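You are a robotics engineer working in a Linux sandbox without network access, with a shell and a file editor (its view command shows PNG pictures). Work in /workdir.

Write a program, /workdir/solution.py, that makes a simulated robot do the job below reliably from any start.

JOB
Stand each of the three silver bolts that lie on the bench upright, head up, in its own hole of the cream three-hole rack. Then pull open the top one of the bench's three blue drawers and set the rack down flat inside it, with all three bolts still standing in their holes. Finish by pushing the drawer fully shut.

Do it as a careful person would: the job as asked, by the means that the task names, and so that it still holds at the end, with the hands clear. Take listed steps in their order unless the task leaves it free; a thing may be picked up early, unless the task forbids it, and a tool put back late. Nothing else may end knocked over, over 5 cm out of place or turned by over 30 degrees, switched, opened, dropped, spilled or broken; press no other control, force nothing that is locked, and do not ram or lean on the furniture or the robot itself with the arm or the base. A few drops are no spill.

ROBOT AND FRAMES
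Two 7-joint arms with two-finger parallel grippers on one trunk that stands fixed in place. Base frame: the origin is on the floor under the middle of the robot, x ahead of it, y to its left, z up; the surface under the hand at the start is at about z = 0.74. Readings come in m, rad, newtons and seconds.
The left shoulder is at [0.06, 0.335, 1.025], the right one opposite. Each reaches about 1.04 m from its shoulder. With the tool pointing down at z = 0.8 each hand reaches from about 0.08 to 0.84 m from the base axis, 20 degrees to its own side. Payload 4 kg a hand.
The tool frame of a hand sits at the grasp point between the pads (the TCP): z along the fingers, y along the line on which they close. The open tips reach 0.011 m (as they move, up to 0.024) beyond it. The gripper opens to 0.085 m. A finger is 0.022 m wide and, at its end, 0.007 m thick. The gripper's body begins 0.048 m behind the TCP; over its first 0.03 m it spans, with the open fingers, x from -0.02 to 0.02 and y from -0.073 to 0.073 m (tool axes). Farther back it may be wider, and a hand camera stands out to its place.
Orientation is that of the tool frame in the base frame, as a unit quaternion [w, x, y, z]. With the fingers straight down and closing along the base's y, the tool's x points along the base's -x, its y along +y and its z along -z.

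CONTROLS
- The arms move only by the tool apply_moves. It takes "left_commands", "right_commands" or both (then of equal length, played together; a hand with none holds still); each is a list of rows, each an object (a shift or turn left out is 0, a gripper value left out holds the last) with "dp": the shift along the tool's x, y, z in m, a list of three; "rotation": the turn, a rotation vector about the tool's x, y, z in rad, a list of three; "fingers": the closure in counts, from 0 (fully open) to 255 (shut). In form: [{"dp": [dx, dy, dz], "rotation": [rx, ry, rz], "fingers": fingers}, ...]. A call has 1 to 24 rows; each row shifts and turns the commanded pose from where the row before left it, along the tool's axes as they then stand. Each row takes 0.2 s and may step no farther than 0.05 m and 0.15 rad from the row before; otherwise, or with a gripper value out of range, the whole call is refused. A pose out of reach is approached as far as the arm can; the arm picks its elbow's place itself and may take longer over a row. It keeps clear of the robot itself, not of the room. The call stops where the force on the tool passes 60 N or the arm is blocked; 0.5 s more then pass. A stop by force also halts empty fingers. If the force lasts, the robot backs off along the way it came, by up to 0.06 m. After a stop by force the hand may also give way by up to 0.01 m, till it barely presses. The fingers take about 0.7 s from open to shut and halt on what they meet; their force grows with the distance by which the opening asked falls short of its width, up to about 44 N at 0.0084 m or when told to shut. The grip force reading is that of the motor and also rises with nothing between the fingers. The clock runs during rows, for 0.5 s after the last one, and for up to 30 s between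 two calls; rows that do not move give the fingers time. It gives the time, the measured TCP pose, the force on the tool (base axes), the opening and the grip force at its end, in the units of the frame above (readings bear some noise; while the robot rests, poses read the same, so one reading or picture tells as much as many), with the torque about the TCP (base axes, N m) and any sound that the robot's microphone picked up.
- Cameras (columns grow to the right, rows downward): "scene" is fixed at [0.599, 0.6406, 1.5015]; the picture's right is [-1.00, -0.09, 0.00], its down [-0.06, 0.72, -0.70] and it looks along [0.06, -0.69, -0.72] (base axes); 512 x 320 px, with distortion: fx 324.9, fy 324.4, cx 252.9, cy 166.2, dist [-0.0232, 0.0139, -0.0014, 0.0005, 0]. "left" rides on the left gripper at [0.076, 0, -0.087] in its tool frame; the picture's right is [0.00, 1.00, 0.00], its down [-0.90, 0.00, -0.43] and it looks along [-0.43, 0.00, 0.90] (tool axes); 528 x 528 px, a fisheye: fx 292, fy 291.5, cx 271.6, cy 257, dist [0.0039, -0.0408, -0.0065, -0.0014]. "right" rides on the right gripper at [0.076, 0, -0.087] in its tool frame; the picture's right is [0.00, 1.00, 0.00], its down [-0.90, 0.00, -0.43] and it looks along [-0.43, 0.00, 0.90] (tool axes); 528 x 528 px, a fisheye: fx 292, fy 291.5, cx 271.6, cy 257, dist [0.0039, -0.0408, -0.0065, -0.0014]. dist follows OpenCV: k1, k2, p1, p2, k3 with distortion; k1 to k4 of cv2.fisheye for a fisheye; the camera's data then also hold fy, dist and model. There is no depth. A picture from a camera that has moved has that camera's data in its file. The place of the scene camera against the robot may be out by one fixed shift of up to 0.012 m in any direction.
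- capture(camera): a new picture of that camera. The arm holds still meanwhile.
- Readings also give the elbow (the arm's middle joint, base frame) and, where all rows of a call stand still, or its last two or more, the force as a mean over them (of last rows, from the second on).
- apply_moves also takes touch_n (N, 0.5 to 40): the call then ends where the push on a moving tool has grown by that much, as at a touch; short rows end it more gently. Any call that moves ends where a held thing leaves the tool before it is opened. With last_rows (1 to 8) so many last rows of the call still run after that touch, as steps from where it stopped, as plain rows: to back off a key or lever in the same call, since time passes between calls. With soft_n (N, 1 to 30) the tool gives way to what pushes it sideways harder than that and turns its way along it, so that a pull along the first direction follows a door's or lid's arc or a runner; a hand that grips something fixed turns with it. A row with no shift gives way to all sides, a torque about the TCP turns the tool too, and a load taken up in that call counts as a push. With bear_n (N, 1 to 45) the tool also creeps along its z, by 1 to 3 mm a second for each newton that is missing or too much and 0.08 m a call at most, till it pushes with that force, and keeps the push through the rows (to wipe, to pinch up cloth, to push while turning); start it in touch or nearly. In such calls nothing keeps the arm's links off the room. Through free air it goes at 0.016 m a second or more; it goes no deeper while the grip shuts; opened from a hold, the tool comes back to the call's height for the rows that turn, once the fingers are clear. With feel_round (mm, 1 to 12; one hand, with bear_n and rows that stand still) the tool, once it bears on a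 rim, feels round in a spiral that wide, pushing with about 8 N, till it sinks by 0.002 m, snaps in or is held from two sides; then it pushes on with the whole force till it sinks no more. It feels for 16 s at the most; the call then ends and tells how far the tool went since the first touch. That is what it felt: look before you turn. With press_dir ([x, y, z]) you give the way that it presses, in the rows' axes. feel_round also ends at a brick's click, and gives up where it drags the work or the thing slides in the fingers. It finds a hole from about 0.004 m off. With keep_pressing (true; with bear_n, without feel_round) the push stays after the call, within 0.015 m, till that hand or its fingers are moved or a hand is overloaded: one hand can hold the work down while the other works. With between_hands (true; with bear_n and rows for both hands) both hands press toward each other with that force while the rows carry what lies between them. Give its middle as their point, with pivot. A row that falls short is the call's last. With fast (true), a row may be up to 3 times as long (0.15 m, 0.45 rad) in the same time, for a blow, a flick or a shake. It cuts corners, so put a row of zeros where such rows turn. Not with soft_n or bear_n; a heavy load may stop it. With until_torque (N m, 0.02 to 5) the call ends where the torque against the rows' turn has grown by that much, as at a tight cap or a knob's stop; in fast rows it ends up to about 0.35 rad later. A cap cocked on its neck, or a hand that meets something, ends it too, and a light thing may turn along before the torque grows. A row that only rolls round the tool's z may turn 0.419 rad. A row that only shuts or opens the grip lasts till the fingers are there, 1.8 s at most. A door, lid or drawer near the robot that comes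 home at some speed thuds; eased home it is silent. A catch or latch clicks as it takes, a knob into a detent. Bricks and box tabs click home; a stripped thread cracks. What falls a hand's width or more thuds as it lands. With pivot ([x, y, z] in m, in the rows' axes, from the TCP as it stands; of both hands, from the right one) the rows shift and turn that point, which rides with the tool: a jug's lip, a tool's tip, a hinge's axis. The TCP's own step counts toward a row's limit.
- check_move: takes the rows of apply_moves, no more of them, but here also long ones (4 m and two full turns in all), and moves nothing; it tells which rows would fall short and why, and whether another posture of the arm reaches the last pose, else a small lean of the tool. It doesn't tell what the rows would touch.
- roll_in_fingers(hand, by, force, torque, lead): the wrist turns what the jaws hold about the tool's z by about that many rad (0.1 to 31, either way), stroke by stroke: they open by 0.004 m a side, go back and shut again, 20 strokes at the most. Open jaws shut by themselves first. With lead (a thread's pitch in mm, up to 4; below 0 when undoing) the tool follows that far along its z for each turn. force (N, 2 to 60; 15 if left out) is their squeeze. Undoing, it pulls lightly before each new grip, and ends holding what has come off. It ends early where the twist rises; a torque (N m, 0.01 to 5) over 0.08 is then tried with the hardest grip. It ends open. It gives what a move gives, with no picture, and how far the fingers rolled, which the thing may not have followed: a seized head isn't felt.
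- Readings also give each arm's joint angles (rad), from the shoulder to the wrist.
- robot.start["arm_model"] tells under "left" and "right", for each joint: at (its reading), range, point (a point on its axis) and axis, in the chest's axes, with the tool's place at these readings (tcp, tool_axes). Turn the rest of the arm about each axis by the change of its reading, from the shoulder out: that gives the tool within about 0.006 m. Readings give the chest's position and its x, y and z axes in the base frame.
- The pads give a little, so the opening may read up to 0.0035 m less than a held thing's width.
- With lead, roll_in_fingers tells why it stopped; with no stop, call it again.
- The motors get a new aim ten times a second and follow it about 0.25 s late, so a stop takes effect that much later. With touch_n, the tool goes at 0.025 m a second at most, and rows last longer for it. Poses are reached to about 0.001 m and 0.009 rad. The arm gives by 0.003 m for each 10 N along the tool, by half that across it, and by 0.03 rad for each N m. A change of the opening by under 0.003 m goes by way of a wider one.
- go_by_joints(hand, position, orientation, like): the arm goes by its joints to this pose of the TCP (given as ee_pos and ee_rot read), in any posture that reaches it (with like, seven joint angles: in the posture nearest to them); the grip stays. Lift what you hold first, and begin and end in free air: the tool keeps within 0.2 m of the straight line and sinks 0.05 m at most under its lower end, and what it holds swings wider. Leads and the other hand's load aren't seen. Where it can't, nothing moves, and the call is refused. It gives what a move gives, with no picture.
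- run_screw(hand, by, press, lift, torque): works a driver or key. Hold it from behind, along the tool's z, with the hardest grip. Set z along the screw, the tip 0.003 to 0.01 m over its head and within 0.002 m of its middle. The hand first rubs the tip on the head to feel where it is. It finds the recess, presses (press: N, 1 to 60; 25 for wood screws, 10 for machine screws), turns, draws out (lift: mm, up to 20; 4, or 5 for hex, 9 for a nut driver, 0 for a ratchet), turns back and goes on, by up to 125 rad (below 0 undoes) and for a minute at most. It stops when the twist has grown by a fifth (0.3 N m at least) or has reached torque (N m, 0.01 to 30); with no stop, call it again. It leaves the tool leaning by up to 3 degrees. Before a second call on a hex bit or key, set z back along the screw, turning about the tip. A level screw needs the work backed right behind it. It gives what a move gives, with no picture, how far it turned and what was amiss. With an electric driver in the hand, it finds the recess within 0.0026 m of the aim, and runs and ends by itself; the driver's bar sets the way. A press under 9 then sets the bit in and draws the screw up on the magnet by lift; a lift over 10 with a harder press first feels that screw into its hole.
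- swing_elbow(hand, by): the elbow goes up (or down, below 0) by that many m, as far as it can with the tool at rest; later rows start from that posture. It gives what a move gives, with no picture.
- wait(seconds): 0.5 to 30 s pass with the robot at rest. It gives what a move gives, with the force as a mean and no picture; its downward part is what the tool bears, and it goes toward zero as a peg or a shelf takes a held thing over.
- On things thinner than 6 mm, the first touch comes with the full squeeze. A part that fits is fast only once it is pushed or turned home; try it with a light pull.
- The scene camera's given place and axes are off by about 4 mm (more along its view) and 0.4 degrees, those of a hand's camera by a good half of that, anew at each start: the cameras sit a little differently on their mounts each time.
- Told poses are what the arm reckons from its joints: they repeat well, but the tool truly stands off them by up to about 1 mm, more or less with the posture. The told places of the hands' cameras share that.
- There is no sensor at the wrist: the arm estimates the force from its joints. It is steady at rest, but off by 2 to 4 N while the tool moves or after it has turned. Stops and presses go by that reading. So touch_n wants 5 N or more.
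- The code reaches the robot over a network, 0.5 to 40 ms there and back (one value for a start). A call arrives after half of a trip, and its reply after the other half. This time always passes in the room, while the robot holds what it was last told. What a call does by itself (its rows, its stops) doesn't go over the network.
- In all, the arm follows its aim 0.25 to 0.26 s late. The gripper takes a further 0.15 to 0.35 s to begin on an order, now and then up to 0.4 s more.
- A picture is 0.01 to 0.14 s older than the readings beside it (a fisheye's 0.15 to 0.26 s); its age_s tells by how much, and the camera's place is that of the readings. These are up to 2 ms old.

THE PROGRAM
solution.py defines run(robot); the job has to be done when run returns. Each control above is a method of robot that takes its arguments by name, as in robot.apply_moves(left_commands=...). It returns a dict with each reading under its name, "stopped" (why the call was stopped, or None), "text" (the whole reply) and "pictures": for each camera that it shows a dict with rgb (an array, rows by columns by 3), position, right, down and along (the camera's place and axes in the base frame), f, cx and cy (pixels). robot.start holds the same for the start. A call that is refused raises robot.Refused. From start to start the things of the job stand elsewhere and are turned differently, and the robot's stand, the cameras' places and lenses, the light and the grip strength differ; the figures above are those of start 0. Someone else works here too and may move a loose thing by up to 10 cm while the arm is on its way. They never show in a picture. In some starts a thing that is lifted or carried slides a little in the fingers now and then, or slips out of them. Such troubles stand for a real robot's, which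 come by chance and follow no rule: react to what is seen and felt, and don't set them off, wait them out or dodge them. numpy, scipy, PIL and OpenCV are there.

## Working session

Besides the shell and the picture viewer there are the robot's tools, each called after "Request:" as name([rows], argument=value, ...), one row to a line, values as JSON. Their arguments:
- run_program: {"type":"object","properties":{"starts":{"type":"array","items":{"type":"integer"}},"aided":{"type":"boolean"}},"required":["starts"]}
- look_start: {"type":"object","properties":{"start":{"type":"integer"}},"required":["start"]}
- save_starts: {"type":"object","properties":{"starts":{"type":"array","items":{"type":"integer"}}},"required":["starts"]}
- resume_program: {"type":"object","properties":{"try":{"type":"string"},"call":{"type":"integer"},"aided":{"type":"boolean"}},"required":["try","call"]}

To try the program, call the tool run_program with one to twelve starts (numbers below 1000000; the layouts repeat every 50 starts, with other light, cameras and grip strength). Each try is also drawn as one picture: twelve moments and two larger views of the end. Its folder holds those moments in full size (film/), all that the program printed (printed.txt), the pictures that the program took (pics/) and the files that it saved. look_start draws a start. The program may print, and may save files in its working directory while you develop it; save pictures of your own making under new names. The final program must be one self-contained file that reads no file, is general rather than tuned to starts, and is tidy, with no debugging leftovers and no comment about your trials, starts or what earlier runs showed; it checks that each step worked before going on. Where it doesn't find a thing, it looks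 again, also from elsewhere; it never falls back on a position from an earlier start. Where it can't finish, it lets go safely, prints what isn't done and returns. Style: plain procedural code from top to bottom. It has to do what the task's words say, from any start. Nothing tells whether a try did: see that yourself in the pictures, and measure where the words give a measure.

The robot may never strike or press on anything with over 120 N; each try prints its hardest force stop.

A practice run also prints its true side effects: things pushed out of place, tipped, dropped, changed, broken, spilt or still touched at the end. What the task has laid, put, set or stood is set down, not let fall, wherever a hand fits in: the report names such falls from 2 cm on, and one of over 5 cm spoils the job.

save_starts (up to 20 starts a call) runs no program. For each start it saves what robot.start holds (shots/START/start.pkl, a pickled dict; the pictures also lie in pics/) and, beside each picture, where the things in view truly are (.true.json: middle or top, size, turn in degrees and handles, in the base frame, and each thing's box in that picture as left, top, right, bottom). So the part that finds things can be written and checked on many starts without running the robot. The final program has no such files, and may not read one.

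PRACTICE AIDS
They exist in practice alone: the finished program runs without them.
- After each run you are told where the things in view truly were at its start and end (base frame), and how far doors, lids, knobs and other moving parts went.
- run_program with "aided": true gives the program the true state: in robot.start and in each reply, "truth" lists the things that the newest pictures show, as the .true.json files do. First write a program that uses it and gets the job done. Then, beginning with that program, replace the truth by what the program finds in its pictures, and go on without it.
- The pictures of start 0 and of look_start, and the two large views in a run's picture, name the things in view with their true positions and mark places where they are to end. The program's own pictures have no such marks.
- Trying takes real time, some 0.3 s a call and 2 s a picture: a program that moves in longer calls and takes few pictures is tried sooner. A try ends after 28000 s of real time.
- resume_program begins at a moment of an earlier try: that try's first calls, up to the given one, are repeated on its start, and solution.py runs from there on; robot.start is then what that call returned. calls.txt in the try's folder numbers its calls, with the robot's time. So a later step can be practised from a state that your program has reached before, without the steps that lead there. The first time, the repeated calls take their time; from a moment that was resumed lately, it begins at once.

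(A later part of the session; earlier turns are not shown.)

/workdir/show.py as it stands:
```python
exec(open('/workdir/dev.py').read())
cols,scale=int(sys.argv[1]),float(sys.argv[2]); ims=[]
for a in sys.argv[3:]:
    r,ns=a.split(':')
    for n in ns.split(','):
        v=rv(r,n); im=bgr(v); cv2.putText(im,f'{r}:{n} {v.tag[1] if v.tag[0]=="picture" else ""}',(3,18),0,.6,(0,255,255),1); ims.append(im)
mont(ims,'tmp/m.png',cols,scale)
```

Request:
run_program(starts=[66,72,116,122,130,52,56,58,59,60,62,64], aided=true)

```text
start 66: the program ran to its end; ended at 280 s after 151 calls; force stops 0; side effects: none; picture: runs/022_start66/film.png
truly, at the start (base frame, m): bolt middle [0.542, -0.402, 0.749], turned 151.0 degrees; first rack hole top [0.883, -0.117, 0.748], turned 12.0 degrees; bolt middle [0.721, -0.095, 0.749], turned -3.0 degrees; second rack hole top [0.865, -0.034, 0.748], turned 12.0 degrees; bolt middle [0.652, -0.124, 0.749], turned 70.0 degrees; third rack hole top [0.848, 0.049, 0.748], turned 12.0 degrees; top bench drawer middle [0.892, -0.114, 0.604], slid to 0.0 (shut 0.0, open 0.42); rotor rack middle [0.865, -0.034, 0.76], turned 12.0 degrees; bare stator core middle [0.704, -0.523, 0.76], turned -144.0 degrees; bare stator core middle [0.825, -0.417, 0.76], turned -57.0 degrees; kitchen scale tare button middle [0.897, -0.282, 0.759], slid to -0.0 (shut 0.0, open 0.002); ball bearing middle [0.569, -0.626, 0.745], turned -1.0 degrees; ball bearing middle [0.64, -0.633, 0.745], turned 131.0 degrees
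truly, at the end (base frame, m): top bench drawer middle [0.892, -0.114, 0.604], slid to -0.0 (shut 0.0, open 0.42); ball bearing middle [0.569, -0.626, 0.745], turned -1.0 degrees; end shield middle [0.513, -0.909, 0.755], turned 133.0 degrees; ball bearing middle [0.407, -0.965, 0.745], turned 60.0 degrees; wound stator middle [0.661, -0.803, 0.793], turned -116.0 degrees; ball bearing middle [0.64, -0.633, 0.745], turned 131.0 degrees; tester power switch middle [0.389, -1.075, 0.803], turned to 0.0 degrees (shut 0.0, open 90.0)
truly, parts that move: top bench drawer slides from 0 (shut) to 420 (open) mm: 0 at the start, 0 to 258.3 on the way, -0 at the end; kitchen scale tare button slides from 0 (shut) to 2 (open) mm: -0 at the start, -0 to -0 on the way, -0 at the end; middle bench drawer slides from 0 (shut) to 420 (open) mm: 0 at the start, 0 to 0 on the way, 0 at the end; tester power switch turns from 0 (shut) to 90 (open) degrees: 0 at the start, 0 to 0 on the way, 0 at the end
real 397 cpu 25

start 72: the program ran to its end; ended at 278 s after 144 calls; force stops 0; side effects: none; picture: runs/022_start72/film.png
truly, at the start (base frame, m): bolt middle [0.604, -0.245, 0.749], turned 47.0 degrees; first rack hole top [0.861, 0.084, 0.748], turned -152.0 degrees; bolt middle [0.524, -0.288, 0.749], turned 37.0 degrees; second rack hole top [0.901, 0.008, 0.748], turned -152.0 degrees; bolt middle [0.713, -0.098, 0.749], turned 42.0 degrees; third rack hole top [0.94, -0.067, 0.748], turned -152.0 degrees; top bench drawer middle [0.928, -0.079, 0.604], slid to 0.0 (shut 0.0, open 0.42); rotor rack middle [0.901, 0.008, 0.76], turned -152.0 degrees; bare stator core middle [0.74, -0.487, 0.76], turned -144.0 degrees
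truly, at the end (base frame, m): top bench drawer middle [0.928, -0.079, 0.604], slid to -0.0 (shut 0.0, open 0.42); ball bearing middle [0.442, -0.93, 0.745], turned 60.0 degrees; end shield middle [0.548, -0.873, 0.755], turned 133.0 degrees; tester power switch middle [0.424, -1.039, 0.803], turned to 0.0 degrees (shut 0.0, open 90.0); ball bearing middle [0.605, -0.59, 0.745], turned -1.0 degrees; bare stator core middle [0.202, -1.022, 0.76], turned 0.0 degrees; wound stator middle [0.696, -0.767, 0.793], turned -116.0 degrees; ball bearing middle [0.675, -0.598, 0.745], turned 131.0 degrees
truly, parts that move: top bench drawer slides from 0 (shut) to 420 (open) mm: 0 at the start, 0 to 259.6 on the way, -0 at the end; kitchen scale tare button slides from 0 (shut) to 2 (open) mm: -0 at the start, -0 to -0 on the way, -0 at the end; middle bench drawer slides from 0 (shut) to 420 (open) mm: 0 at the start, 0 to 0 on the way, 0 at the end; bottom bench drawer slides from 0 (shut) to 420 (open) mm: 0 at the start, 0 to 0 on the way, 0 at the end; tester power switch turns from 0 (shut) to 90 (open) degrees: 0 at the start, 0 to 0 on the way, 0 at the end
real 401 cpu 25

start 116: the program ran to its end; ended at 272 s after 150 calls; force stops 0; side effects: none; picture: runs/022_start116/film.png
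truly, at the start (base frame, m): bolt middle [0.542, -0.402, 0.749], turned 151.0 degrees; first rack hole top [0.883, -0.117, 0.748], turned 12.0 degrees; bolt middle [0.721, -0.095, 0.749], turned -3.0 degrees; second rack hole top [0.865, -0.034, 0.748], turned 12.0 degrees; bolt middle [0.652, -0.124, 0.749], turned 70.0 degrees; third rack hole top [0.848, 0.049, 0.748], turned 12.0 degrees; top bench drawer middle [0.892, -0.114, 0.604], slid to 0.0 (shut 0.0, open 0.42); rotor rack middle [0.865, -0.034, 0.76], turned 12.0 degrees; bare stator core middle [0.704, -0.523, 0.76], turned -144.0 degrees
truly, at the end (base frame, m): top bench drawer middle [0.892, -0.114, 0.604], slid to 0.0 (shut 0.0, open 0.42); ball bearing middle [0.569, -0.626, 0.745], turned -1.0 degrees; end shield middle [0.513, -0.909, 0.755], turned 133.0 degrees; ball bearing middle [0.407, -0.965, 0.745], turned 60.0 degrees; wound stator middle [0.661, -0.803, 0.793], turned -116.0 degrees; ball bearing middle [0.64, -0.633, 0.745], turned 131.0 degrees; tester power switch middle [0.389, -1.075, 0.803], turned to 0.0 degrees (shut 0.0, open 90.0); bare stator core middle [0.166, -1.057, 0.76], turned 0.0 degrees
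truly, parts that move: top bench drawer slides from 0 (shut) to 420 (open) mm: 0 at the start, 0 to 258.8 on the way, 0 at the end; tester power switch turns from 0 (shut) to 90 (open) degrees: 0 at the start, 0 to 0 on the way, 0 at the end; kitchen scale tare button slides from 0 (shut) to 2 (open) mm: -0 at the start, -0 to -0 on the way, -0 at the end; middle bench drawer slides from 0 (shut) to 420 (open) mm: 0 at the start, 0 to 0 on the way, 0 at the end
real 388 cpu 25

start 122: the program ran to its end; ended at 317 s after 167 calls; force stops 0; side effects: none; picture: runs/022_start122/film.png
truly, at the start (base frame, m): bolt middle [0.604, -0.245, 0.749], turned 47.0 degrees; first rack hole top [0.861, 0.084, 0.748], turned -152.0 degrees; bolt middle [0.524, -0.288, 0.749], turned 37.0 degrees; second rack hole top [0.901, 0.008, 0.748], turned -152.0 degrees; bolt middle [0.713, -0.098, 0.749], turned 42.0 degrees; third rack hole top [0.94, -0.067, 0.748], turned -152.0 degrees; top bench drawer middle [0.928, -0.079, 0.604], slid to 0.0 (shut 0.0, open 0.42); rotor rack middle [0.901, 0.008, 0.76], turned -152.0 degrees; bare stator core middle [0.74, -0.487, 0.76], turned -144.0 degrees; ball bearing middle [0.605, -0.59, 0.745], turned -1.0 degrees
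truly, at the end (base frame, m): top bench drawer middle [0.928, -0.079, 0.604], slid to 0.0 (shut 0.0, open 0.42); ball bearing middle [0.442, -0.93, 0.745], turned 60.0 degrees; end shield middle [0.548, -0.873, 0.755], turned 133.0 degrees; tester power switch middle [0.424, -1.039, 0.803], turned to 0.0 degrees (shut 0.0, open 90.0); ball bearing middle [0.605, -0.59, 0.745], turned -1.0 degrees; bare stator core middle [0.202, -1.022, 0.76], turned 0.0 degrees; wound stator middle [0.696, -0.767, 0.793], turned -116.0 degrees; ball bearing middle [0.675, -0.598, 0.745], turned 131.0 degrees
truly, parts that move: top bench drawer slides from 0 (shut) to 420 (open) mm: 0 at the start, 0 to 260.9 on the way, 0 at the end; tester power switch turns from 0 (shut) to 90 (open) degrees: 0 at the start, 0 to 0 on the way, 0 at the end; kitchen scale tare button slides from 0 (shut) to 2 (open) mm: -0 at the start, -0 to -0 on the way, -0 at the end; middle bench drawer slides from 0 (shut) to 420 (open) mm: 0 at the start, 0 to 0 on the way, 0 at the end
real 470 cpu 33

start 130: the program ran to its end; ended at 297 s after 170 calls; force stops 0; side effects: none; picture: runs/022_start130/film.png
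truly, at the start (base frame, m): bolt middle [0.376, -0.633, 0.749], turned 79.0 degrees; first rack hole top [0.728, -0.655, 0.748], turned 102.0 degrees; bolt middle [0.156, -0.618, 0.749], turned -48.0 degrees; second rack hole top [0.645, -0.673, 0.748], turned 102.0 degrees; bolt middle [0.361, -0.762, 0.749], turned 8.0 degrees; third rack hole top [0.562, -0.69, 0.748], turned 102.0 degrees; top bench drawer middle [0.5, -0.712, 0.604], slid to 0.0 (shut 0.0, open 0.42); rotor rack middle [0.645, -0.673, 0.76], turned 102.0 degrees; kitchen scale tare button middle [0.385, -0.834, 0.759], slid to -0.0 (shut 0.0, open 0.002)
truly, at the end (base frame, m): bolt middle [0.581, -0.671, 0.604], turned 129.0 degrees; bolt middle [0.5, -0.668, 0.604], turned 87.0 degrees; bolt middle [0.413, -0.67, 0.604], turned -168.0 degrees; top bench drawer middle [0.5, -0.712, 0.604], slid to -0.0 (shut 0.0, open 0.42); rotor rack middle [0.499, -0.672, 0.587], turned 90.0 degrees; kitchen scale tare button middle [0.385, -0.834, 0.759], slid to -0.0 (shut 0.0, open 0.002); bare stator core middle [0.239, -0.878, 0.76], turned -102.0 degrees; kitchen scale middle [0.44, -0.92, 0.749], turned -180.0 degrees; bare stator core middle [0.079, -0.868, 0.76], turned 171.0 degrees; route card middle [0.65, -0.86, 0.74], turned -177.0 degrees
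truly, parts that move: top bench drawer slides from 0 (shut) to 420 (open) mm: 0 at the start, 0 to 259.6 on the way, -0 at the end; kitchen scale tare button slides from 0 (shut) to 2 (open) mm: -0 at the start, -0 to -0 on the way, -0 at the end; middle bench drawer slides from 0 (shut) to 420 (open) mm: 0 at the start, 0 to 0 on the way, 0 at the end; bottom bench drawer slides from 0 (shut) to 420 (open) mm: 0 at the start, 0 to 0 on the way, 0 at the end
real 459 cpu 39

start 52: the program ran to its end; ended at 332 s after 181 calls; force stops 0; side effects: none; picture: runs/022_start52/film.png
truly, at the start (base frame, m): bolt middle [0.504, -0.465, 0.749], turned -170.0 degrees; first rack hole top [1.004, -0.027, 0.748], turned 146.0 degrees; bolt middle [0.624, -0.271, 0.749], turned 179.0 degrees; second rack hole top [0.957, -0.097, 0.748], turned 146.0 degrees; bolt middle [0.595, -0.528, 0.749], turned 154.0 degrees; third rack hole top [0.909, -0.167, 0.748], turned 146.0 degrees; top bench drawer middle [0.892, -0.185, 0.604], slid to 0.0 (shut 0.0, open 0.42); rotor rack middle [0.957, -0.097, 0.76], turned 146.0 degrees
truly, at the end (base frame, m): bolt middle [0.86, -0.158, 0.604], turned 168.0 degrees; top bench drawer middle [0.892, -0.185, 0.604], slid to -0.0 (shut 0.0, open 0.42); rotor rack middle [0.863, -0.156, 0.587], turned 135.0 degrees; ball bearing middle [0.569, -0.697, 0.745], turned -1.0 degrees; ball bearing middle [0.64, -0.704, 0.745], turned 131.0 degrees; end shield middle [0.513, -0.979, 0.755], turned 133.0 degrees; wound stator middle [0.661, -0.873, 0.793], turned -116.0 degrees; ball bearing middle [0.407, -1.036, 0.745], turned 60.0 degrees
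truly, parts that move: top bench drawer slides from 0 (shut) to 420 (open) mm: 0 at the start, 0 to 259.6 on the way, -0 at the end; kitchen scale tare button slides from 0 (shut) to 2 (open) mm: -0 at the start, -0 to -0 on the way, -0 at the end; middle bench drawer slides from 0 (shut) to 420 (open) mm: 0 at the start, 0 to 0 on the way, 0 at the end; bottom bench drawer slides from 0 (shut) to 420 (open) mm: 0 at the start, 0 to 0 on the way, 0 at the end
real 473 cpu 41

start 56: the program ran to its end; ended at 308 s after 169 calls; force stops 0; side effects: none; picture: runs/022_start56/film.png
truly, at the start (base frame, m): bolt middle [0.726, -0.285, 0.749], turned -172.0 degrees; first rack hole top [0.966, -0.035, 0.748], turned 124.0 degrees; bolt middle [0.524, -0.308, 0.749], turned -6.0 degrees; second rack hole top [0.896, -0.083, 0.748], turned 124.0 degrees; bolt middle [0.696, -0.378, 0.749], turned -95.0 degrees; third rack hole top [0.826, -0.131, 0.748], turned 124.0 degrees; top bench drawer middle [0.892, -0.114, 0.604], slid to 0.0 (shut 0.0, open 0.42); rotor rack middle [0.896, -0.083, 0.76], turned 124.0 degrees; bare stator core middle [0.704, -0.523, 0.76], turned -144.0 degrees
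truly, at the end (base frame, m): top bench drawer middle [0.892, -0.114, 0.604], slid to 0.0 (shut 0.0, open 0.42); ball bearing middle [0.569, -0.626, 0.745], turned -1.0 degrees; end shield middle [0.513, -0.909, 0.755], turned 133.0 degrees; ball bearing middle [0.407, -0.965, 0.745], turned 60.0 degrees; wound stator middle [0.661, -0.803, 0.793], turned -116.0 degrees; ball bearing middle [0.64, -0.633, 0.745], turned 131.0 degrees; tester power switch middle [0.389, -1.075, 0.803], turned to 0.0 degrees (shut 0.0, open 90.0)
truly, parts that move: top bench drawer slides from 0 (shut) to 420 (open) mm: 0 at the start, 0 to 260.5 on the way, 0 at the end; tester power switch turns from 0 (shut) to 90 (open) degrees: 0 at the start, 0 to 0 on the way, 0 at the end; kitchen scale tare button slides from 0 (shut) to 2 (open) mm: -0 at the start, -0 to -0 on the way, -0 at the end; middle bench drawer slides from 0 (shut) to 420 (open) mm: 0 at the start, 0 to 0 on the way, 0 at the end; bottom bench drawer slides from 0 (shut) to 420 (open) mm: 0 at the start, 0 to 0 on the way, 0 at the end
real 480 cpu 32

start 58: the program ran to its end; ended at 399 s after 223 calls; force stops 0; side effects: none; picture: runs/022_start58/film.png
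truly, at the start (base frame, m): bolt middle [0.629, -0.434, 0.749], turned -157.0 degrees; first rack hole top [0.943, 0.155, 0.748], turned 171.0 degrees; bolt middle [0.692, -0.339, 0.749], turned -173.0 degrees; second rack hole top [0.93, 0.071, 0.748], turned 171.0 degrees; bolt middle [0.765, -0.093, 0.749], turned -156.0 degrees; third rack hole top [0.916, -0.013, 0.748], turned 171.0 degrees; top bench drawer middle [0.928, -0.079, 0.604], slid to 0.0 (shut 0.0, open 0.42); rotor rack middle [0.93, 0.071, 0.76], turned 171.0 degrees; bare stator core middle [0.74, -0.487, 0.76], turned -144.0 degrees
truly, at the end (base frame, m): top bench drawer middle [0.928, -0.079, 0.604], slid to 0.0 (shut 0.0, open 0.42); ball bearing middle [0.442, -0.93, 0.745], turned 60.0 degrees; end shield middle [0.548, -0.873, 0.755], turned 133.0 degrees; tester power switch middle [0.424, -1.039, 0.803], turned to 0.0 degrees (shut 0.0, open 90.0); ball bearing middle [0.605, -0.59, 0.745], turned -1.0 degrees; bare stator core middle [0.202, -1.022, 0.76], turned 0.0 degrees; wound stator middle [0.696, -0.767, 0.793], turned -116.0 degrees; ball bearing middle [0.675, -0.598, 0.745], turned 131.0 degrees
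truly, parts that move: top bench drawer slides from 0 (shut) to 420 (open) mm: 0 at the start, 0 to 258.8 on the way, 0 at the end; kitchen scale tare button slides from 0 (shut) to 2 (open) mm: -0 at the start, -0 to -0 on the way, -0 at the end; middle bench drawer slides from 0 (shut) to 420 (open) mm: 0 at the start, 0 to 0 on the way, 0 at the end; tester power switch turns from 0 (shut) to 90 (open) degrees: 0 at the start, 0 to 0 on the way, 0 at the end
real 574 cpu 50

start 59: the program ran to its end; ended at 595 s after 288 calls; force stops 0; side effects: none; picture: runs/022_start59/film.png
truly, at the start (base frame, m): bolt middle [0.577, -0.276, 0.749], turned 45.0 degrees; first rack hole top [0.951, 0.063, 0.748], turned 126.0 degrees; bolt middle [0.563, -0.392, 0.749], turned 99.0 degrees; second rack hole top [0.882, 0.013, 0.748], turned 126.0 degrees; bolt middle [0.844, -0.209, 0.749], turned -2.0 degrees; third rack hole top [0.814, -0.037, 0.748], turned 126.0 degrees; top bench drawer middle [0.892, -0.114, 0.604], slid to 0.0 (shut 0.0, open 0.42); rotor rack middle [0.882, 0.013, 0.76], turned 126.0 degrees; bare stator core middle [0.704, -0.523, 0.76], turned -144.0 degrees; bare stator core middle [0.825, -0.417, 0.76], turned -57.0 degrees; kitchen scale tare button middle [0.897, -0.282, 0.759], slid to -0.0 (shut 0.0, open 0.002); ball bearing middle [0.569, -0.626, 0.745], turned -1.0 degrees; ball bearing middle [0.64, -0.633, 0.745], turned 131.0 degrees
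truly, at the end (base frame, m): bolt middle [0.952, 0.063, 0.777], turned -52.0 degrees; first rack hole top [0.951, 0.063, 0.748], turned 126.0 degrees; bolt middle [0.88, 0.011, 0.777], turned 149.0 degrees; second rack hole top [0.882, 0.013, 0.748], turned 126.0 degrees; bolt middle [0.824, -0.067, 0.754], turned -162.0 degrees; third rack hole top [0.814, -0.037, 0.748], turned 126.0 degrees; top bench drawer middle [0.892, -0.114, 0.604], slid to 0.0 (shut 0.0, open 0.42); rotor rack middle [0.882, 0.013, 0.76], turned 126.0 degrees; ball bearing middle [0.569, -0.626, 0.745], turned -1.0 degrees; end shield middle [0.513, -0.909, 0.755], turned 133.0 degrees; ball bearing middle [0.407, -0.965, 0.745], turned 60.0 degrees; wound stator middle [0.661, -0.803, 0.793], turned -116.0 degrees; ball bearing middle [0.64, -0.633, 0.745], turned 131.0 degrees; tester power switch middle [0.389, -1.075, 0.803], turned to 0.0 degrees (shut 0.0, open 90.0)
truly, parts that move: top bench drawer slides from 0 (shut) to 420 (open) mm: 0 at the start, 0 to 0 on the way, 0 at the end; kitchen scale tare button slides from 0 (shut) to 2 (open) mm: -0 at the start, -0 to -0 on the way, -0 at the end; tester power switch turns from 0 (shut) to 90 (open) degrees: 0 at the start, 0 to 0 on the way, 0 at the end; middle bench drawer slides from 0 (shut) to 420 (open) mm: 0 at the start, 0 to 0 on the way, 0 at the end
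Stopped: debug cap. Not done: stand the bolts in the rack; open the top drawer; set the rack in the drawer; shut the drawer.
real 853 cpu 142

start 60: the program ran to its end; ended at 330 s after 190 calls; force stops 0; side effects: none; picture: runs/022_start60/film.png
truly, at the start (base frame, m): bolt middle [0.52, -0.406, 0.749], turned 76.0 degrees; first rack hole top [0.948, -0.15, 0.748], turned 118.0 degrees; bolt middle [0.747, -0.122, 0.749], turned -72.0 degrees; second rack hole top [0.873, -0.19, 0.748], turned 118.0 degrees; bolt middle [0.562, -0.302, 0.749], turned -137.0 degrees; third rack hole top [0.798, -0.23, 0.748], turned 118.0 degrees; top bench drawer middle [0.892, -0.185, 0.604], slid to 0.0 (shut 0.0, open 0.42); rotor rack middle [0.873, -0.19, 0.76], turned 118.0 degrees; bare stator core middle [0.704, -0.593, 0.76], turned -144.0 degrees
truly, at the end (base frame, m): bolt middle [0.918, -0.097, 0.604], turned 174.0 degrees; bolt middle [0.858, -0.156, 0.604], turned 142.0 degrees; bolt middle [0.802, -0.216, 0.604], turned -10.0 degrees; top bench drawer middle [0.892, -0.185, 0.604], slid to 0.0 (shut 0.0, open 0.42); rotor rack middle [0.862, -0.157, 0.587], turned 135.0 degrees; ball bearing middle [0.569, -0.697, 0.745], turned -1.0 degrees; ball bearing middle [0.64, -0.704, 0.745], turned 131.0 degrees; end shield middle [0.513, -0.979, 0.755], turned 133.0 degrees; wound stator middle [0.661, -0.873, 0.793], turned -116.0 degrees; ball bearing middle [0.407, -1.036, 0.745], turned 60.0 degrees
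truly, parts that move: top bench drawer slides from 0 (shut) to 420 (open) mm: 0 at the start, 0 to 260.4 on the way, 0 at the end; kitchen scale tare button slides from 0 (shut) to 2 (open) mm: -0 at the start, -0 to -0 on the way, -0 at the end; middle bench drawer slides from 0 (shut) to 420 (open) mm: 0 at the start, 0 to 0 on the way, 0 at the end
real 481 cpu 45

start 62: the program ran to its end; ended at 247 s after 133 calls; force stops 0; side effects: none; picture: runs/022_start62/film.png
truly, at the start (base frame, m): bolt middle [0.6, -0.302, 0.749], turned 121.0 degrees; first rack hole top [0.968, -0.106, 0.748], turned 124.0 degrees; bolt middle [0.665, -0.399, 0.749], turned -109.0 degrees; second rack hole top [0.898, -0.154, 0.748], turned 124.0 degrees; bolt middle [0.552, -0.45, 0.749], turned -82.0 degrees; third rack hole top [0.828, -0.202, 0.748], turned 124.0 degrees; top bench drawer middle [0.892, -0.185, 0.604], slid to 0.0 (shut 0.0, open 0.42); rotor rack middle [0.898, -0.154, 0.76], turned 124.0 degrees
truly, at the end (base frame, m): bolt middle [0.924, -0.093, 0.604], turned 169.0 degrees; bolt middle [0.865, -0.156, 0.604], turned -169.0 degrees; bolt middle [0.802, -0.211, 0.604], turned 172.0 degrees; top bench drawer middle [0.892, -0.185, 0.604], slid to -0.0 (shut 0.0, open 0.42); rotor rack middle [0.866, -0.154, 0.587], turned 134.0 degrees; ball bearing middle [0.569, -0.697, 0.745], turned -1.0 degrees; ball bearing middle [0.64, -0.704, 0.745], turned 131.0 degrees; end shield middle [0.513, -0.979, 0.755], turned 133.0 degrees; ball bearing middle [0.407, -1.036, 0.745], turned 60.0 degrees; wound stator middle [0.661, -0.873, 0.793], turned -116.0 degrees
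truly, parts that move: top bench drawer slides from 0 (shut) to 420 (open) mm: 0 at the start, 0 to 257.8 on the way, -0 at the end; kitchen scale tare button slides from 0 (shut) to 2 (open) mm: -0 at the start, -0 to -0 on the way, -0 at the end; middle bench drawer slides from 0 (shut) to 420 (open) mm: 0 at the start, 0 to 0 on the way, 0 at the end; bottom bench drawer slides from 0 (shut) to 420 (open) mm: 0 at the start, 0 to 0 on the way, 0 at the end
real 364 cpu 27

start 64: the program ran to its end; ended at 312 s after 163 calls; force stops 0; side effects: none; picture: runs/022_start64/film.png
truly, at the start (base frame, m): bolt middle [0.521, -0.364, 0.749], turned -109.0 degrees; first rack hole top [0.986, 0.03, 0.748], turned 151.0 degrees; bolt middle [0.536, -0.252, 0.749], turned 99.0 degrees; second rack hole top [0.945, -0.045, 0.748], turned 151.0 degrees; bolt middle [0.706, -0.227, 0.749], turned -123.0 degrees; third rack hole top [0.905, -0.119, 0.748], turned 151.0 degrees; top bench drawer middle [0.892, -0.114, 0.604], slid to 0.0 (shut 0.0, open 0.42); rotor rack middle [0.945, -0.045, 0.76], turned 151.0 degrees; bare stator core middle [0.704, -0.523, 0.76], turned -144.0 degrees
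truly, at the end (base frame, m): top bench drawer middle [0.892, -0.114, 0.604], slid to -0.0 (shut 0.0, open 0.42); ball bearing middle [0.569, -0.626, 0.745], turned -1.0 degrees; end shield middle [0.513, -0.909, 0.755], turned 133.0 degrees; ball bearing middle [0.407, -0.965, 0.745], turned 60.0 degrees; wound stator middle [0.661, -0.803, 0.793], turned -116.0 degrees; ball bearing middle [0.64, -0.633, 0.745], turned 131.0 degrees; tester power switch middle [0.389, -1.075, 0.803], turned to 0.0 degrees (shut 0.0, open 90.0)
truly, parts that move: top bench drawer slides from 0 (shut) to 420 (open) mm: 0 at the start, 0 to 259.3 on the way, -0 at the end; kitchen scale tare button slides from 0 (shut) to 2 (open) mm: -0 at the start, -0 to -0 on the way, -0 at the end; middle bench drawer slides from 0 (shut) to 420 (open) mm: 0 at the start, 0 to 0 on the way, 0 at the end; bottom bench drawer slides from 0 (shut) to 420 (open) mm: 0 at the start, 0 to 0 on the way, 0 at the end; tester power switch turns from 0 (shut) to 90 (open) degrees: 0 at the start, 0 to 0 on the way, 0 at the end
real 456 cpu 38
```

```bash
cd /workdir && ./ev.sh 22 2>&1 | cut -c1-500; echo; grep -v ' move \| set_fingers' runs/022_start59/log.txt | cut -c1-200 | sed -n 1,140p
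```

```text
116: S in S in S in D D B G G D | v24
122: S SLIP@v9 S in S in S in D D B G G D | v28
130: S in S takefail@v14 S in F SLIP@v21 S in D D G D | v29
52: B G S in S rim in S SLIP@v22 S in D D G D | v30
56: S SLIP@v9 S in S in S in D D B G G short@268.7 D | v27
58: B G S S in S in F S SLIP@v26 S bolterr3c@v29 in D D B G G D | v36
59: S SLIP@v11 S SLIP@v14 S in S S bolterr3c@v23 in F bolterr3c@v26 F F F F F F Stopped: debug cap. Not done: stand the bolts in the rack; o | v70
60: S in S SLIP@v15 S in F S SLIP@v25 S in D D G D | v32
62: S in S in S in D D G D | v23
64: B G S in S in S in D D G D | v28
66: S in S in S in D D B G G D thud | v24
72: S in S in S in D D B G G D | v24

   0.0 find_rack (v2 v3 v4) (0.6 0 0.74) 1 -> [0.8799 0.0029 0.74 0.6413] 
   0.0 spot_drawer (v2 v3 v4) [0.8799 0.0029 0.74 0.6413] -> [0.727 0.0287 0 -0.7467] 
   9.7 park  right -> None 
       DRAWERERR v5 [-0.4124 -0.2742] 0.2 0.0
  15.4 fit_drawer v5 [0.727 0.0287 0 -0.7467] -> [0.7405 0.0369 0 -0.7817] 
Done: find the rack and the drawer
  15.4 >inspect_rack 
  15.4  park  right -> None 
       RACKERR v6 True [1.112 0.1914] 0.2 0 [0.882, 0.013, 0.76]
  19.5  see_rack  v6 0.4 -> True 
  19.5  standing_bolts v6 [0.8831 0.0132 0.74 0.6325] -> (False False False) 
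  19.5 <inspect_rack -> v6 
  19.5 >survey_bolts  v6 0.85
  19.5  find_bolts  v6 [0.8297 0.0225 0.9837] 0.33 0.85 -> ([0.8456 -0.2086 0.747 3.133 0.07])  cpu 2.3
  26.6  park  left -> None 
  32.2  find_bolts  v7 [0.8116 -0.0907 1.036] 0.33 0.85 -> ([0.8461 -0.2089 0.747 3.134 0.07])  cpu 2.8
  32.2  park  left -> None 
  38.2  find_bolts  v8 [0.6342 -0.2582 1.037] 0.33 0.85 -> ([0.5774 -0.2757 0.747 3.951 0.07])  cpu 2.4
  44.4  park  right -> None 
  51.8  find_bolts  v9 [0.9055 0.1344 1.015] 0.33 0.85 -> () 
  58.8  park  left -> None 
  62.8  find_bolts  v10 [0.5202 -0.4374 1.04] 0.33 0.85 -> ([0.5775 -0.2755 0.747 3.949 0.07] [0.5637 -0.3918 0.747 4.88 0.07]) 
  62.8 <survey_bolts -> None  cpu 12.1
  62.8 >stand_bolt  right [0.5637 -0.3918 0.747 4.88 0.07] [0.5651 -0.4005 0.7674 4.88 -0.19 0] 0.032
  62.8  park  left -> None 
       BOLTERR v11 [ 0.1  0.7 -2. ] -0.4 close
  70.5  find_bolts  v11 [0.5637 -0.3918 0.747 4.88 0.07] 0.06 0.78 -> ([0.5637 -0.3919 0.747 4.881 0.07]) 
  77.7  take  right [0.5652 -0.4007 0.7674 4.881 -0.19 0] 0.01 -> True 
       NOTE 81.3 stopped in row 11 (right hand): the held thing left the tool; the commanded pose is now the measured one
  81.3 <stand_bolt -> None 
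  81.3 >inspect_rack 
  81.3  park  left -> None 
       RACKERR v12 True [1.089 0.2306] 0.4 0 [0.882, 0.013, 0.76]
  86.8  see_rack  v12 0.4 -> True 
  86.8  standing_bolts v12 [0.8831 0.0132 0.74 0.6355] -> (False False False) 
  86.8 <inspect_rack -> v12 
  86.8 >survey_bolts  v12 0.85
  86.8  find_bolts  v12 [0.8177 -0.0147 0.9808] 0.33 0.85 -> ([0.8463 -0.2089 0.747 3.131 0.07])  cpu 2.3
  86.8  park  left -> None 
  93.2  find_bolts  v13 [0.6411 -0.236 1.043] 0.33 0.85 -> ([0.6229 -0.3547 0.747 4.09 0.07] [0.8467 -0.2075 0.747 3.131 0.07] [0.5776 -0.2762 0.747 3.953 0.07])  cpu 2.6
  93.2 <survey_bolts -> None  cpu 5.0
  93.2 >stand_bolt  right [0.5776 -0.2762 0.747 3.953 0.07] [0.5715 -0.2826 0.7674 3.953 -0.19 0] 0.032
  93.2  park  left -> None 
       BOLTERR v14 [-0.1  0.1 -2. ] 0.3 close
 103.7  find_bolts  v14 [0.5776 -0.2762 0.747 3.953 0.07] 0.06 0.78 -> ([0.5772 -0.276 0.747 3.951 0.07]) 
 111.0  take  right [0.5711 -0.2824 0.7674 3.951 -0.19 0] 0.01 -> True 
       NOTE 116.9 stopped in row 23 (right hand): the held thing left the tool; the commanded pose is now the measured one
 116.9 <stand_bolt -> None 
 116.9 >inspect_rack 
 116.9  park  left -> None 
       RACKERR v15 True [0.7873 -0.026] 0.3 0 [0.882, 0.013, 0.76]
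 121.0  see_rack  v15 0.4 -> True 
 121.0  standing_bolts v15 [0.8828 0.013 0.74 0.6327] -> (False False False) 
 121.0 <inspect_rack -> v15 
 121.0 >survey_bolts  v15 0.85
 121.0  find_bolts  v15 [0.8169 -0.0131 0.9792] 0.33 0.85 -> ([0.8457 -0.2092 0.747 3.127 0.07] [0.825 -0.068 0.755 0.3542 0.07])  cpu 2.4
 129.0  park  right -> None 
 135.2  find_bolts  v16 [0.7969 0.0396 1.052] 0.33 0.85 -> ([0.8455 -0.2083 0.747 3.133 0.07] [0.8245 -0.0677 0.755 0.3455 0.07])  cpu 2.4
 141.9  park  left -> None 
 146.3  find_bolts  v17 [0.5778 -0.3554 1.044] 0.33 0.85 -> ([0.6222 -0.3534 0.747 4.08 0.07])  cpu 2.6
 146.3 <survey_bolts -> None  cpu 7.9
 146.3 >stand_bolt  right [0.6222 -0.3534 0.747 4.08 0.07] [0.617 -0.3606 0.7674 4.08 -0.19 0] 0.032
 146.3  park  left -> None 
       BOLTERR v18 [-0.2  2.4  1. ] -5.3 close
 156.2  find_bolts  v18 [0.6222 -0.3534 0.747 4.08 0.07] 0.06 0.78 -> ([0.6221 -0.3541 0.747 4.08 0.07]) 
 163.6  take  right [0.6169 -0.3612 0.7674 4.08 -0.19 0] 0.01 -> True 
       RACKERR v19 True [0.9264 0.7863] 0.4 0 [0.882, 0.013, 0.76]
 170.8  see_rack  v19 -> True 
       HELD [-5.8 2.6 22.4]
 182.0  sink_bolt  right [0.933 0.0602 0.8258 0.2154 1.311 0] [0.933 0.0602 0.7998 0.2154 1.311 0] [0.9115 0.0555 0.7998 0.2154 1.311 0] [0.9115 0.0555 0.8448 0.2154 1.311 0] -> True 
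 182.0 <stand_bolt -> None 
 182.0 >inspect_rack 
 182.0  park  left -> None 
       RACKERR v20 True [0.9966 -0.011] 0.3 0 [0.882, 0.013, 0.76]
 187.3  see_rack  v20 0.4 -> True 
 187.3  standing_bolts v20 [0.883 0.013 0.74 0.6333] -> (False False True) 
 187.3 <inspect_rack -> v20 
 187.3 >survey_bolts  v20 0.85
 187.3  find_bolts  v20 [0.8173 -0.0148 0.98] 0.33 0.85 -> ([0.846 -0.2096 0.747 3.132 0.07] [0.8251 -0.0684 0.755 0.357 0.07]) 
 187.3 <survey_bolts -> None 
 187.3 >stand_bolt  right [0.846 -0.2096 0.747 3.132 0.07] [0.8349 -0.2095 0.7679 3.132 -0.29 0] 0.032
 187.3  park  left -> None 
       BOLTERR v21 [-2.3 -0.9 -2. ] -0.0 close
 197.4  find_bolts  v21 [0.846 -0.2096 0.747 3.132 0.07] 0.06 0.78 -> ([0.8463 -0.2081 0.747 3.125 0.07]) 
 203.4  take  right [0.8351 -0.2079 0.7679 3.125 -0.29 0] 0.01 -> True 
 204.4 <stand_bolt -> None 
 204.4 >inspect_rack 
 204.4  park  left -> None 
       RACKERR v22 True [0.9157 0.1287] 0.3 0 [0.882, 0.013, 0.76]
 212.3  see_rack  v22 0.4 -> True 
 212.3  standing_bolts v22 [0.8829 0.0131 0.74 0.6328] -> (False False True) 
 212.3 <inspect_rack -> v22 
 212.3 >survey_bolts  v22 0.85
 212.3  find_bolts  v22 [0.8181 -0.0152 0.9797] 0.33 0.85 -> ([0.8552 -0.2092 0.747 3.215 0.07] [0.825 -0.068 0.755 0.3541 0.07])  cpu 2.1
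 212.3 <survey_bolts -> None  cpu 2.1
 212.3 >stand_bolt  right [0.8552 -0.2092 0.747 3.215 0.07] [0.844 -0.21 0.7679 3.215 -0.29 0] 0.032
 212.3  park  left -> None 
       BOLTERR v23 [-2.7 -2.6 -0. ] 2.9 close
 222.8  find_bolts  v23 [0.8552 -0.2092 0.747 3.215 0.07] 0.06 0.78 -> ([0.8556 -0.2083 0.747 3.211 0.07]) 
 229.8  take  right [0.8445 -0.2091 0.7679 3.211 -0.29 0] 0.01 -> True 
       RACKERR v24 True [0.5779 0.7522] 0.4 0 [0.882, 0.013, 0.76]
 239.2  see_rack  v24 -> True 
       HELD [-3.4 -0.8 21.7]
 249.1  sink_bolt  right [0.8639 0.006 0.8274 0.395 1.212 0] [0.8639 0.006 0.8017 0.395 1.212 0] [0.8436 -0.0025 0.8017 0.395 1.212 0] [0.8436 -0.0025 0.8467 0.395 1.212 0] -> True 
 249.1 <stand_bolt -> None 
 249.1 >inspect_rack 
 249.1  park  left -> None 
       RACKERR v25 True [1.113 0.6526] 0.2 0 [0.882, 0.013, 0.76]
 254.1  see_rack  v25 0.4 -> True 
 254.1  standing_bolts v25 [0.8831 0.0137 0.74 0.6323] -> (False True True) 
 254.1 <inspect_rack -> v25 
 254.1 >survey_bolts  v25 0.85
 254.1  find_bolts  v25 [0.8163 -0.0141 0.9789] 0.33 0.85 -> ([0.825 -0.0675 0.755 0.3499 0.07])  cpu 2.1
 254.1 <survey_bolts -> None  cpu 2.1
 254.1 >fetch_bolt  [0.825 -0.0675 0.755 0.3499 0.07] 0.045
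 254.1  plan_transfer  [0.825 -0.0675 0.755 0.3499 0.07] <(5, 4)> _ _ 0.06 -> (right ..5.. [0.6357 -0.2319 0.747 0.2688 0.07] ([0.7986 -0.0868 0.8317 0.7499 1.02 0] ..8.. [0.6078 -0.249 0.7637 0.6688 
 254.1  park  left -> None 
       BOLTERR v26 [3.4 0.5 1. ] -0.1 close
 261.9  find_bolts  v26 [0.825 -0.0675 0.755 0.3499 0.07] 0.06 0.78 -> ([0.827 -0.0654 0.755 0.3309 0.07]) 
 261.9 <fetch_bolt -> True 
 261.9 >inspect_rack 
 261.9  park  left -> None 
       RACKERR v27 True [0.9293 0.4745] 0.3 0 [0.882, 0.013, 0.76]
 266.9  see_rack  v27 0.4 -> True 
 266.9  standing_bolts v27 [0.8829 0.0135 0.74 0.6338] -> (False True True) 
 266.9 <inspect_rack -> v27 
 266.9 >survey_bolts  v27 0.85
 266.9  find_bolts  v27 [0.8168 -0.0137 0.9792] 0.33 0.85 -> ([0.8248 -0.0678 0.755 0.3533 0.07]) 
 266.9 <survey_bolts -> None 
 266.9 >fetch_bolt  [0.827 -0.0654 0.755 0.3309 0.07] 0.045
 266.9  plan_transfer  [0.827 -0.0654 0.755 0.3309 0.07] <(5, 4)> _ _ 0.06 -> (right ..5.. [0.6378 -0.2298 0.747 0.6717 0.07] ([0.785 -0.0798 0.8317 0.3309 1.02 0] ..8.. [0.603 -0.2574 0.7637 0.6717 1
 266.9  park  left -> None 
 274.6  find_bolts  v28 [0.827 -0.0654 0.755 0.3309 0.07] 0.06 0.78 -> () 
 274.6 <fetch_bolt -> True 
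 274.6 >inspect_rack 
 274.6  park  left -> None 
       RACKERR v29 True [0.8927 0.4755] 0.4 0 [0.882, 0.013, 0.76]
 280.2  see_rack  v29 0.4 -> True 
 280.2  standing_bolts v29 [0.8829 0.0135 0.74 0.6345] -> (False True True) 
 280.2 <inspect_rack -> v29 
```

View /workdir/runs/022_start59/film.png

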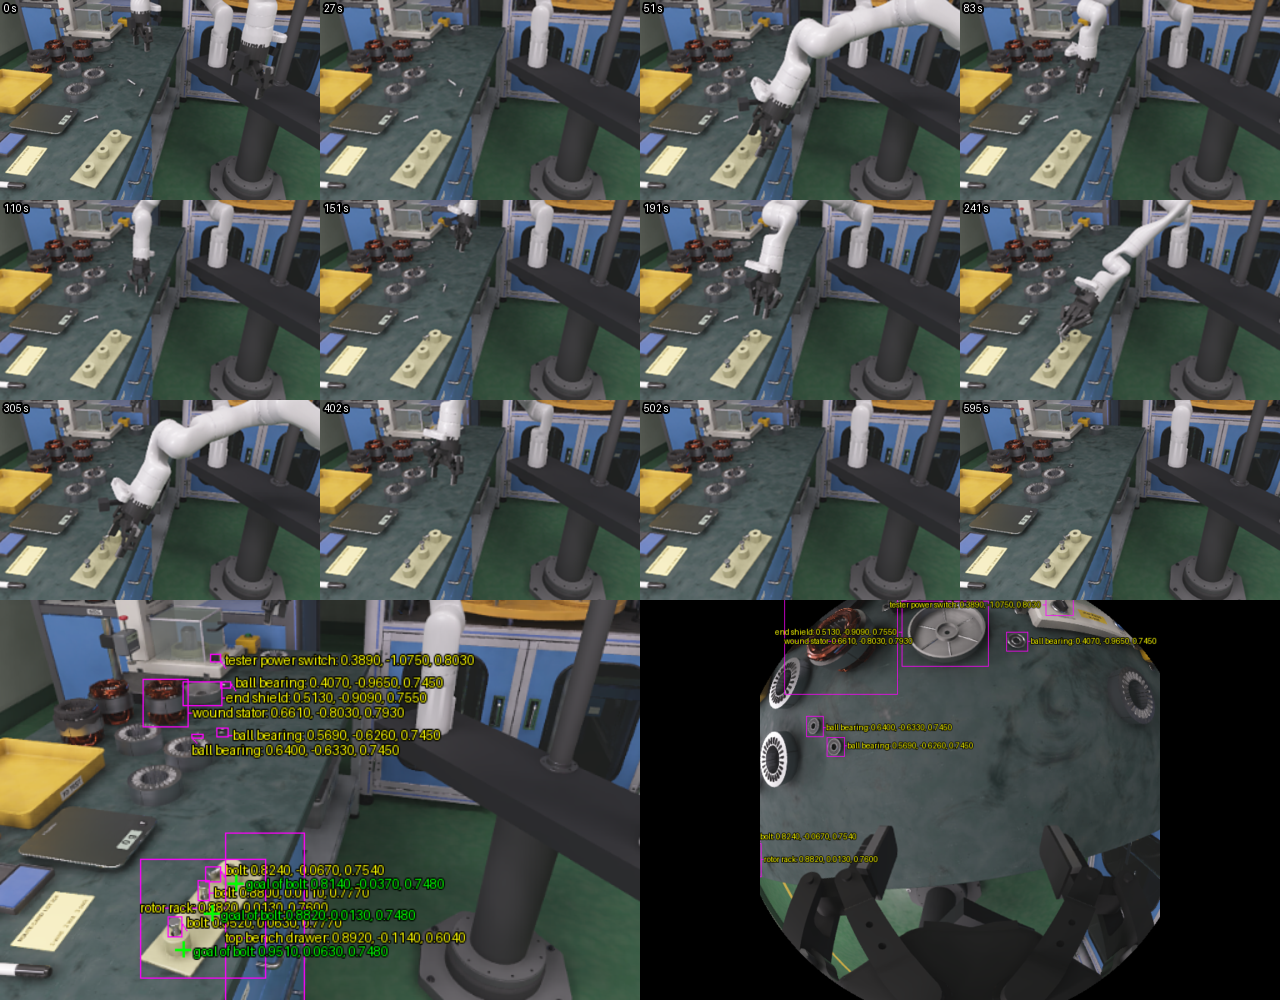

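```bash
cd /workdir && grep -v ' move \| set_fingers\|park\|RACKERR\|see_rack\|inspect_rack\|standing' runs/022_start59/log.txt | cut -c1-230 | sed -n '75,150p'; python3 show.py 3 1 22.59:25,26,28 
```

```text
 280.2  find_bolts  v29 [0.8177 -0.0147 0.9797] 0.33 0.85 -> ([0.8252 -0.0679 0.755 0.3518 0.07]) 
 284.6  find_bolts  v30 [0.7841 -0.0795 1.052] 0.33 0.85 -> ([0.8256 -0.0679 0.755 0.3507 0.07])  cpu 2.2
 288.9  find_bolts  v31 [0.8116 -0.0892 1.036] 0.33 0.85 -> ([0.8248 -0.0685 0.755 0.3371 0.07])  cpu 2.2
 294.9  find_bolts  v32 [0.633 -0.2582 1.035] 0.33 0.85 -> ([0.8247 -0.0681 0.755 0.3339 0.07])  cpu 2.6
 306.1  find_bolts  v33 [0.9047 0.1349 1.013] 0.33 0.85 -> ()  cpu 2.2
 317.5  find_bolts  v34 [0.5192 -0.4369 1.041] 0.33 0.85 -> () 
 323.1  find_bolts  v35 [0.3573 -0.6386 1.038] 0.33 0.85 -> () 
 323.1 <survey_bolts -> None  cpu 15.5
 323.1 >survey_bolts  v29 0.65
 323.1  find_bolts  v29 [0.8177 -0.0147 0.9797] 0.33 0.65 -> ([0.8252 -0.0679 0.755 0.3518 0.07]) 
 323.1 <survey_bolts -> None 
 323.1 >fetch_bolt  [0.827 -0.0654 0.755 0.3309 0.07] 0.045
 323.1  plan_transfer  [0.827 -0.0654 0.755 0.3309 0.07] <(5, 4)> _ _ 0.06 -> (right ..5.. [0.6378 -0.2298 0.747 0.6717 0.07] ([0.785 -0.0798 0.8317 0.3309 1.02 0] ..8.. [0.603 -0.2574 0.7637 0.6717 1.02 0] [0.603 -0.2574 0.8237 0
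 334.2  find_bolts  v36 [0.827 -0.0654 0.755 0.3309 0.07] 0.06 0.78 -> () 
 334.2 <fetch_bolt -> True 
 340.0 >survey_bolts  v37 0.85
 340.0  find_bolts  v37 [0.8177 -0.0141 0.98] 0.33 0.85 -> ([0.8253 -0.0677 0.755 0.3507 0.07])  cpu 2.1
 344.5  find_bolts  v38 [0.7846 -0.0801 1.051] 0.33 0.85 -> ([0.8256 -0.0681 0.755 0.3328 0.07]) 
 348.4  find_bolts  v39 [0.811 -0.0896 1.037] 0.33 0.85 -> ([0.8254 -0.0686 0.755 0.3394 0.07]) 
 354.0  find_bolts  v40 [0.6344 -0.2581 1.035] 0.33 0.85 -> ([0.8251 -0.068 0.755 0.3265 0.07])  cpu 2.1
 365.2  find_bolts  v41 [0.9011 0.1316 1.013] 0.33 0.85 -> () 
 375.0  find_bolts  v42 [0.5185 -0.4357 1.042] 0.33 0.85 -> () 
 380.4  find_bolts  v43 [0.3563 -0.6384 1.038] 0.33 0.85 -> () 
 380.4 <survey_bolts -> None  cpu 13.8
 380.4 >survey_bolts  v37 0.65
 380.4  find_bolts  v37 [0.8177 -0.0141 0.98] 0.33 0.65 -> ([0.8253 -0.0677 0.755 0.3507 0.07])  cpu 2.2
 380.4 <survey_bolts -> None  cpu 2.2
 380.4 >fetch_bolt  [0.827 -0.0654 0.755 0.3309 0.07] 0.045
 380.4  plan_transfer  [0.827 -0.0654 0.755 0.3309 0.07] <(5, 4)> _ _ 0.06 -> (right ..5.. [0.6378 -0.2298 0.747 0.6717 0.07] ([0.785 -0.0798 0.8317 0.3309 1.02 0] ..8.. [0.603 -0.2574 0.7637 0.6717 1.02 0] [0.603 -0.2574 0.8237 0
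 392.5  find_bolts  v44 [0.827 -0.0654 0.755 0.3309 0.07] 0.06 0.78 -> () 
 392.5 <fetch_bolt -> True 
 398.3 >survey_bolts  v45 0.85
 398.3  find_bolts  v45 [0.8175 -0.0143 0.9803] 0.33 0.85 -> ([0.8252 -0.0678 0.755 0.3521 0.07])  cpu 2.3
 403.0  find_bolts  v46 [0.7845 -0.0805 1.052] 0.33 0.85 -> ([0.8252 -0.0686 0.755 0.3347 0.07])  cpu 2.1
 407.3  find_bolts  v47 [0.8116 -0.0899 1.037] 0.33 0.85 -> ([0.8249 -0.0685 0.755 0.3416 0.07])  cpu 2.1
 413.2  find_bolts  v48 [0.6337 -0.2568 1.036] 0.33 0.85 -> ([0.8256 -0.0684 0.755 0.3213 0.07])  cpu 2.4
 424.1  find_bolts  v49 [0.903 0.1325 1.011] 0.33 0.85 -> ()  cpu 2.4
 435.6  find_bolts  v50 [0.5178 -0.4354 1.04] 0.33 0.85 -> () 
 441.3  find_bolts  v51 [0.3564 -0.6383 1.038] 0.33 0.85 -> () 
 441.3 <survey_bolts -> None  cpu 16.0
 441.3 >survey_bolts  v45 0.65
 441.3  find_bolts  v45 [0.8175 -0.0143 0.9803] 0.33 0.65 -> ([0.8252 -0.0678 0.755 0.3521 0.07])  cpu 2.3
 441.3 <survey_bolts -> None  cpu 2.3
 441.3 >fetch_bolt  [0.827 -0.0654 0.755 0.3309 0.07] 0.045
 441.3  plan_transfer  [0.827 -0.0654 0.755 0.3309 0.07] <(5, 4)> _ _ 0.06 -> (right ..5.. [0.6378 -0.2298 0.747 0.6717 0.07] ([0.785 -0.0798 0.8317 0.3309 1.02 0] ..8.. [0.603 -0.2574 0.7637 0.6717 1.02 0] [0.603 -0.2574 0.8237 0
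 452.9  find_bolts  v52 [0.827 -0.0654 0.755 0.3309 0.07] 0.06 0.78 -> () 
 452.9 <fetch_bolt -> True 
 459.6 >survey_bolts  v53 0.85
 459.6  find_bolts  v53 [0.8178 -0.0147 0.9805] 0.33 0.85 -> ([0.8253 -0.0679 0.755 0.3522 0.07]) 
 464.9  find_bolts  v54 [0.7845 -0.08 1.051] 0.33 0.85 -> ([0.8257 -0.068 0.755 0.3469 0.07])  cpu 2.2
 469.6  find_bolts  v55 [0.8107 -0.0891 1.037] 0.33 0.85 -> ([0.8257 -0.0688 0.755 0.3393 0.07])  cpu 2.7
 475.3  find_bolts  v56 [0.6336 -0.2584 1.036] 0.33 0.85 -> ([0.8247 -0.0679 0.755 0.3263 0.07])  cpu 2.7
 487.9  find_bolts  v57 [0.9028 0.1338 1.014] 0.33 0.85 -> ()  cpu 2.0
 498.2  find_bolts  v58 [0.5191 -0.4371 1.039] 0.33 0.85 -> () 
 503.2  find_bolts  v59 [0.3573 -0.6385 1.038] 0.33 0.85 -> () 
 503.2 <survey_bolts -> None  cpu 15.7
 503.2 >survey_bolts  v53 0.65
 503.2  find_bolts  v53 [0.8178 -0.0147 0.9805] 0.33 0.65 -> ([0.8253 -0.0679 0.755 0.3522 0.07]) 
 503.2 <survey_bolts -> None 
 503.2 >fetch_bolt  [0.827 -0.0654 0.755 0.3309 0.07] 0.045
 503.2  plan_transfer  [0.827 -0.0654 0.755 0.3309 0.07] <(5, 4)> _ _ 0.06 -> (right ..5.. [0.6378 -0.2298 0.747 0.6717 0.07] ([0.785 -0.0798 0.8317 0.3309 1.02 0] ..8.. [0.603 -0.2574 0.7637 0.6717 1.02 0] [0.603 -0.2574 0.8237 0
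 515.2  find_bolts  v60 [0.827 -0.0654 0.755 0.3309 0.07] 0.06 0.78 -> () 
 515.2 <fetch_bolt -> True 
 521.8 >survey_bolts  v61 0.85
 521.8  find_bolts  v61 [0.8169 -0.014 0.9803] 0.33 0.85 -> ([0.8251 -0.0679 0.755 0.3518 0.07]) 
 525.8  find_bolts  v62 [0.7847 -0.0798 1.052] 0.33 0.85 -> ([0.8258 -0.0681 0.755 0.3393 0.07])  cpu 2.3
 530.1  find_bolts  v63 [0.8112 -0.0893 1.037] 0.33 0.85 -> ([0.8253 -0.0685 0.755 0.3408 0.07])  cpu 2.6
 535.7  find_bolts  v64 [0.6342 -0.2596 1.036] 0.33 0.85 -> ([0.8252 -0.0678 0.755 0.3291 0.07])  cpu 3.0
 548.0  find_bolts  v65 [0.9011 0.1307 1.013] 0.33 0.85 -> () 
 558.7  find_bolts  v66 [0.5188 -0.437 1.041] 0.33 0.85 -> () 
 564.4  find_bolts  v67 [0.3574 -0.6387 1.038] 0.33 0.85 -> () 
 564.4 <survey_bolts -> None  cpu 16.0
 564.4 >survey_bolts  v61 0.65
 564.4  find_bolts  v61 [0.8169 -0.014 0.9803] 0.33 0.65 -> ([0.8251 -0.0679 0.755 0.3518 0.07]) 
 564.4 <survey_bolts -> None 
 564.4 >fetch_bolt  [0.827 -0.0654 0.755 0.3309 0.07] 0.045
```

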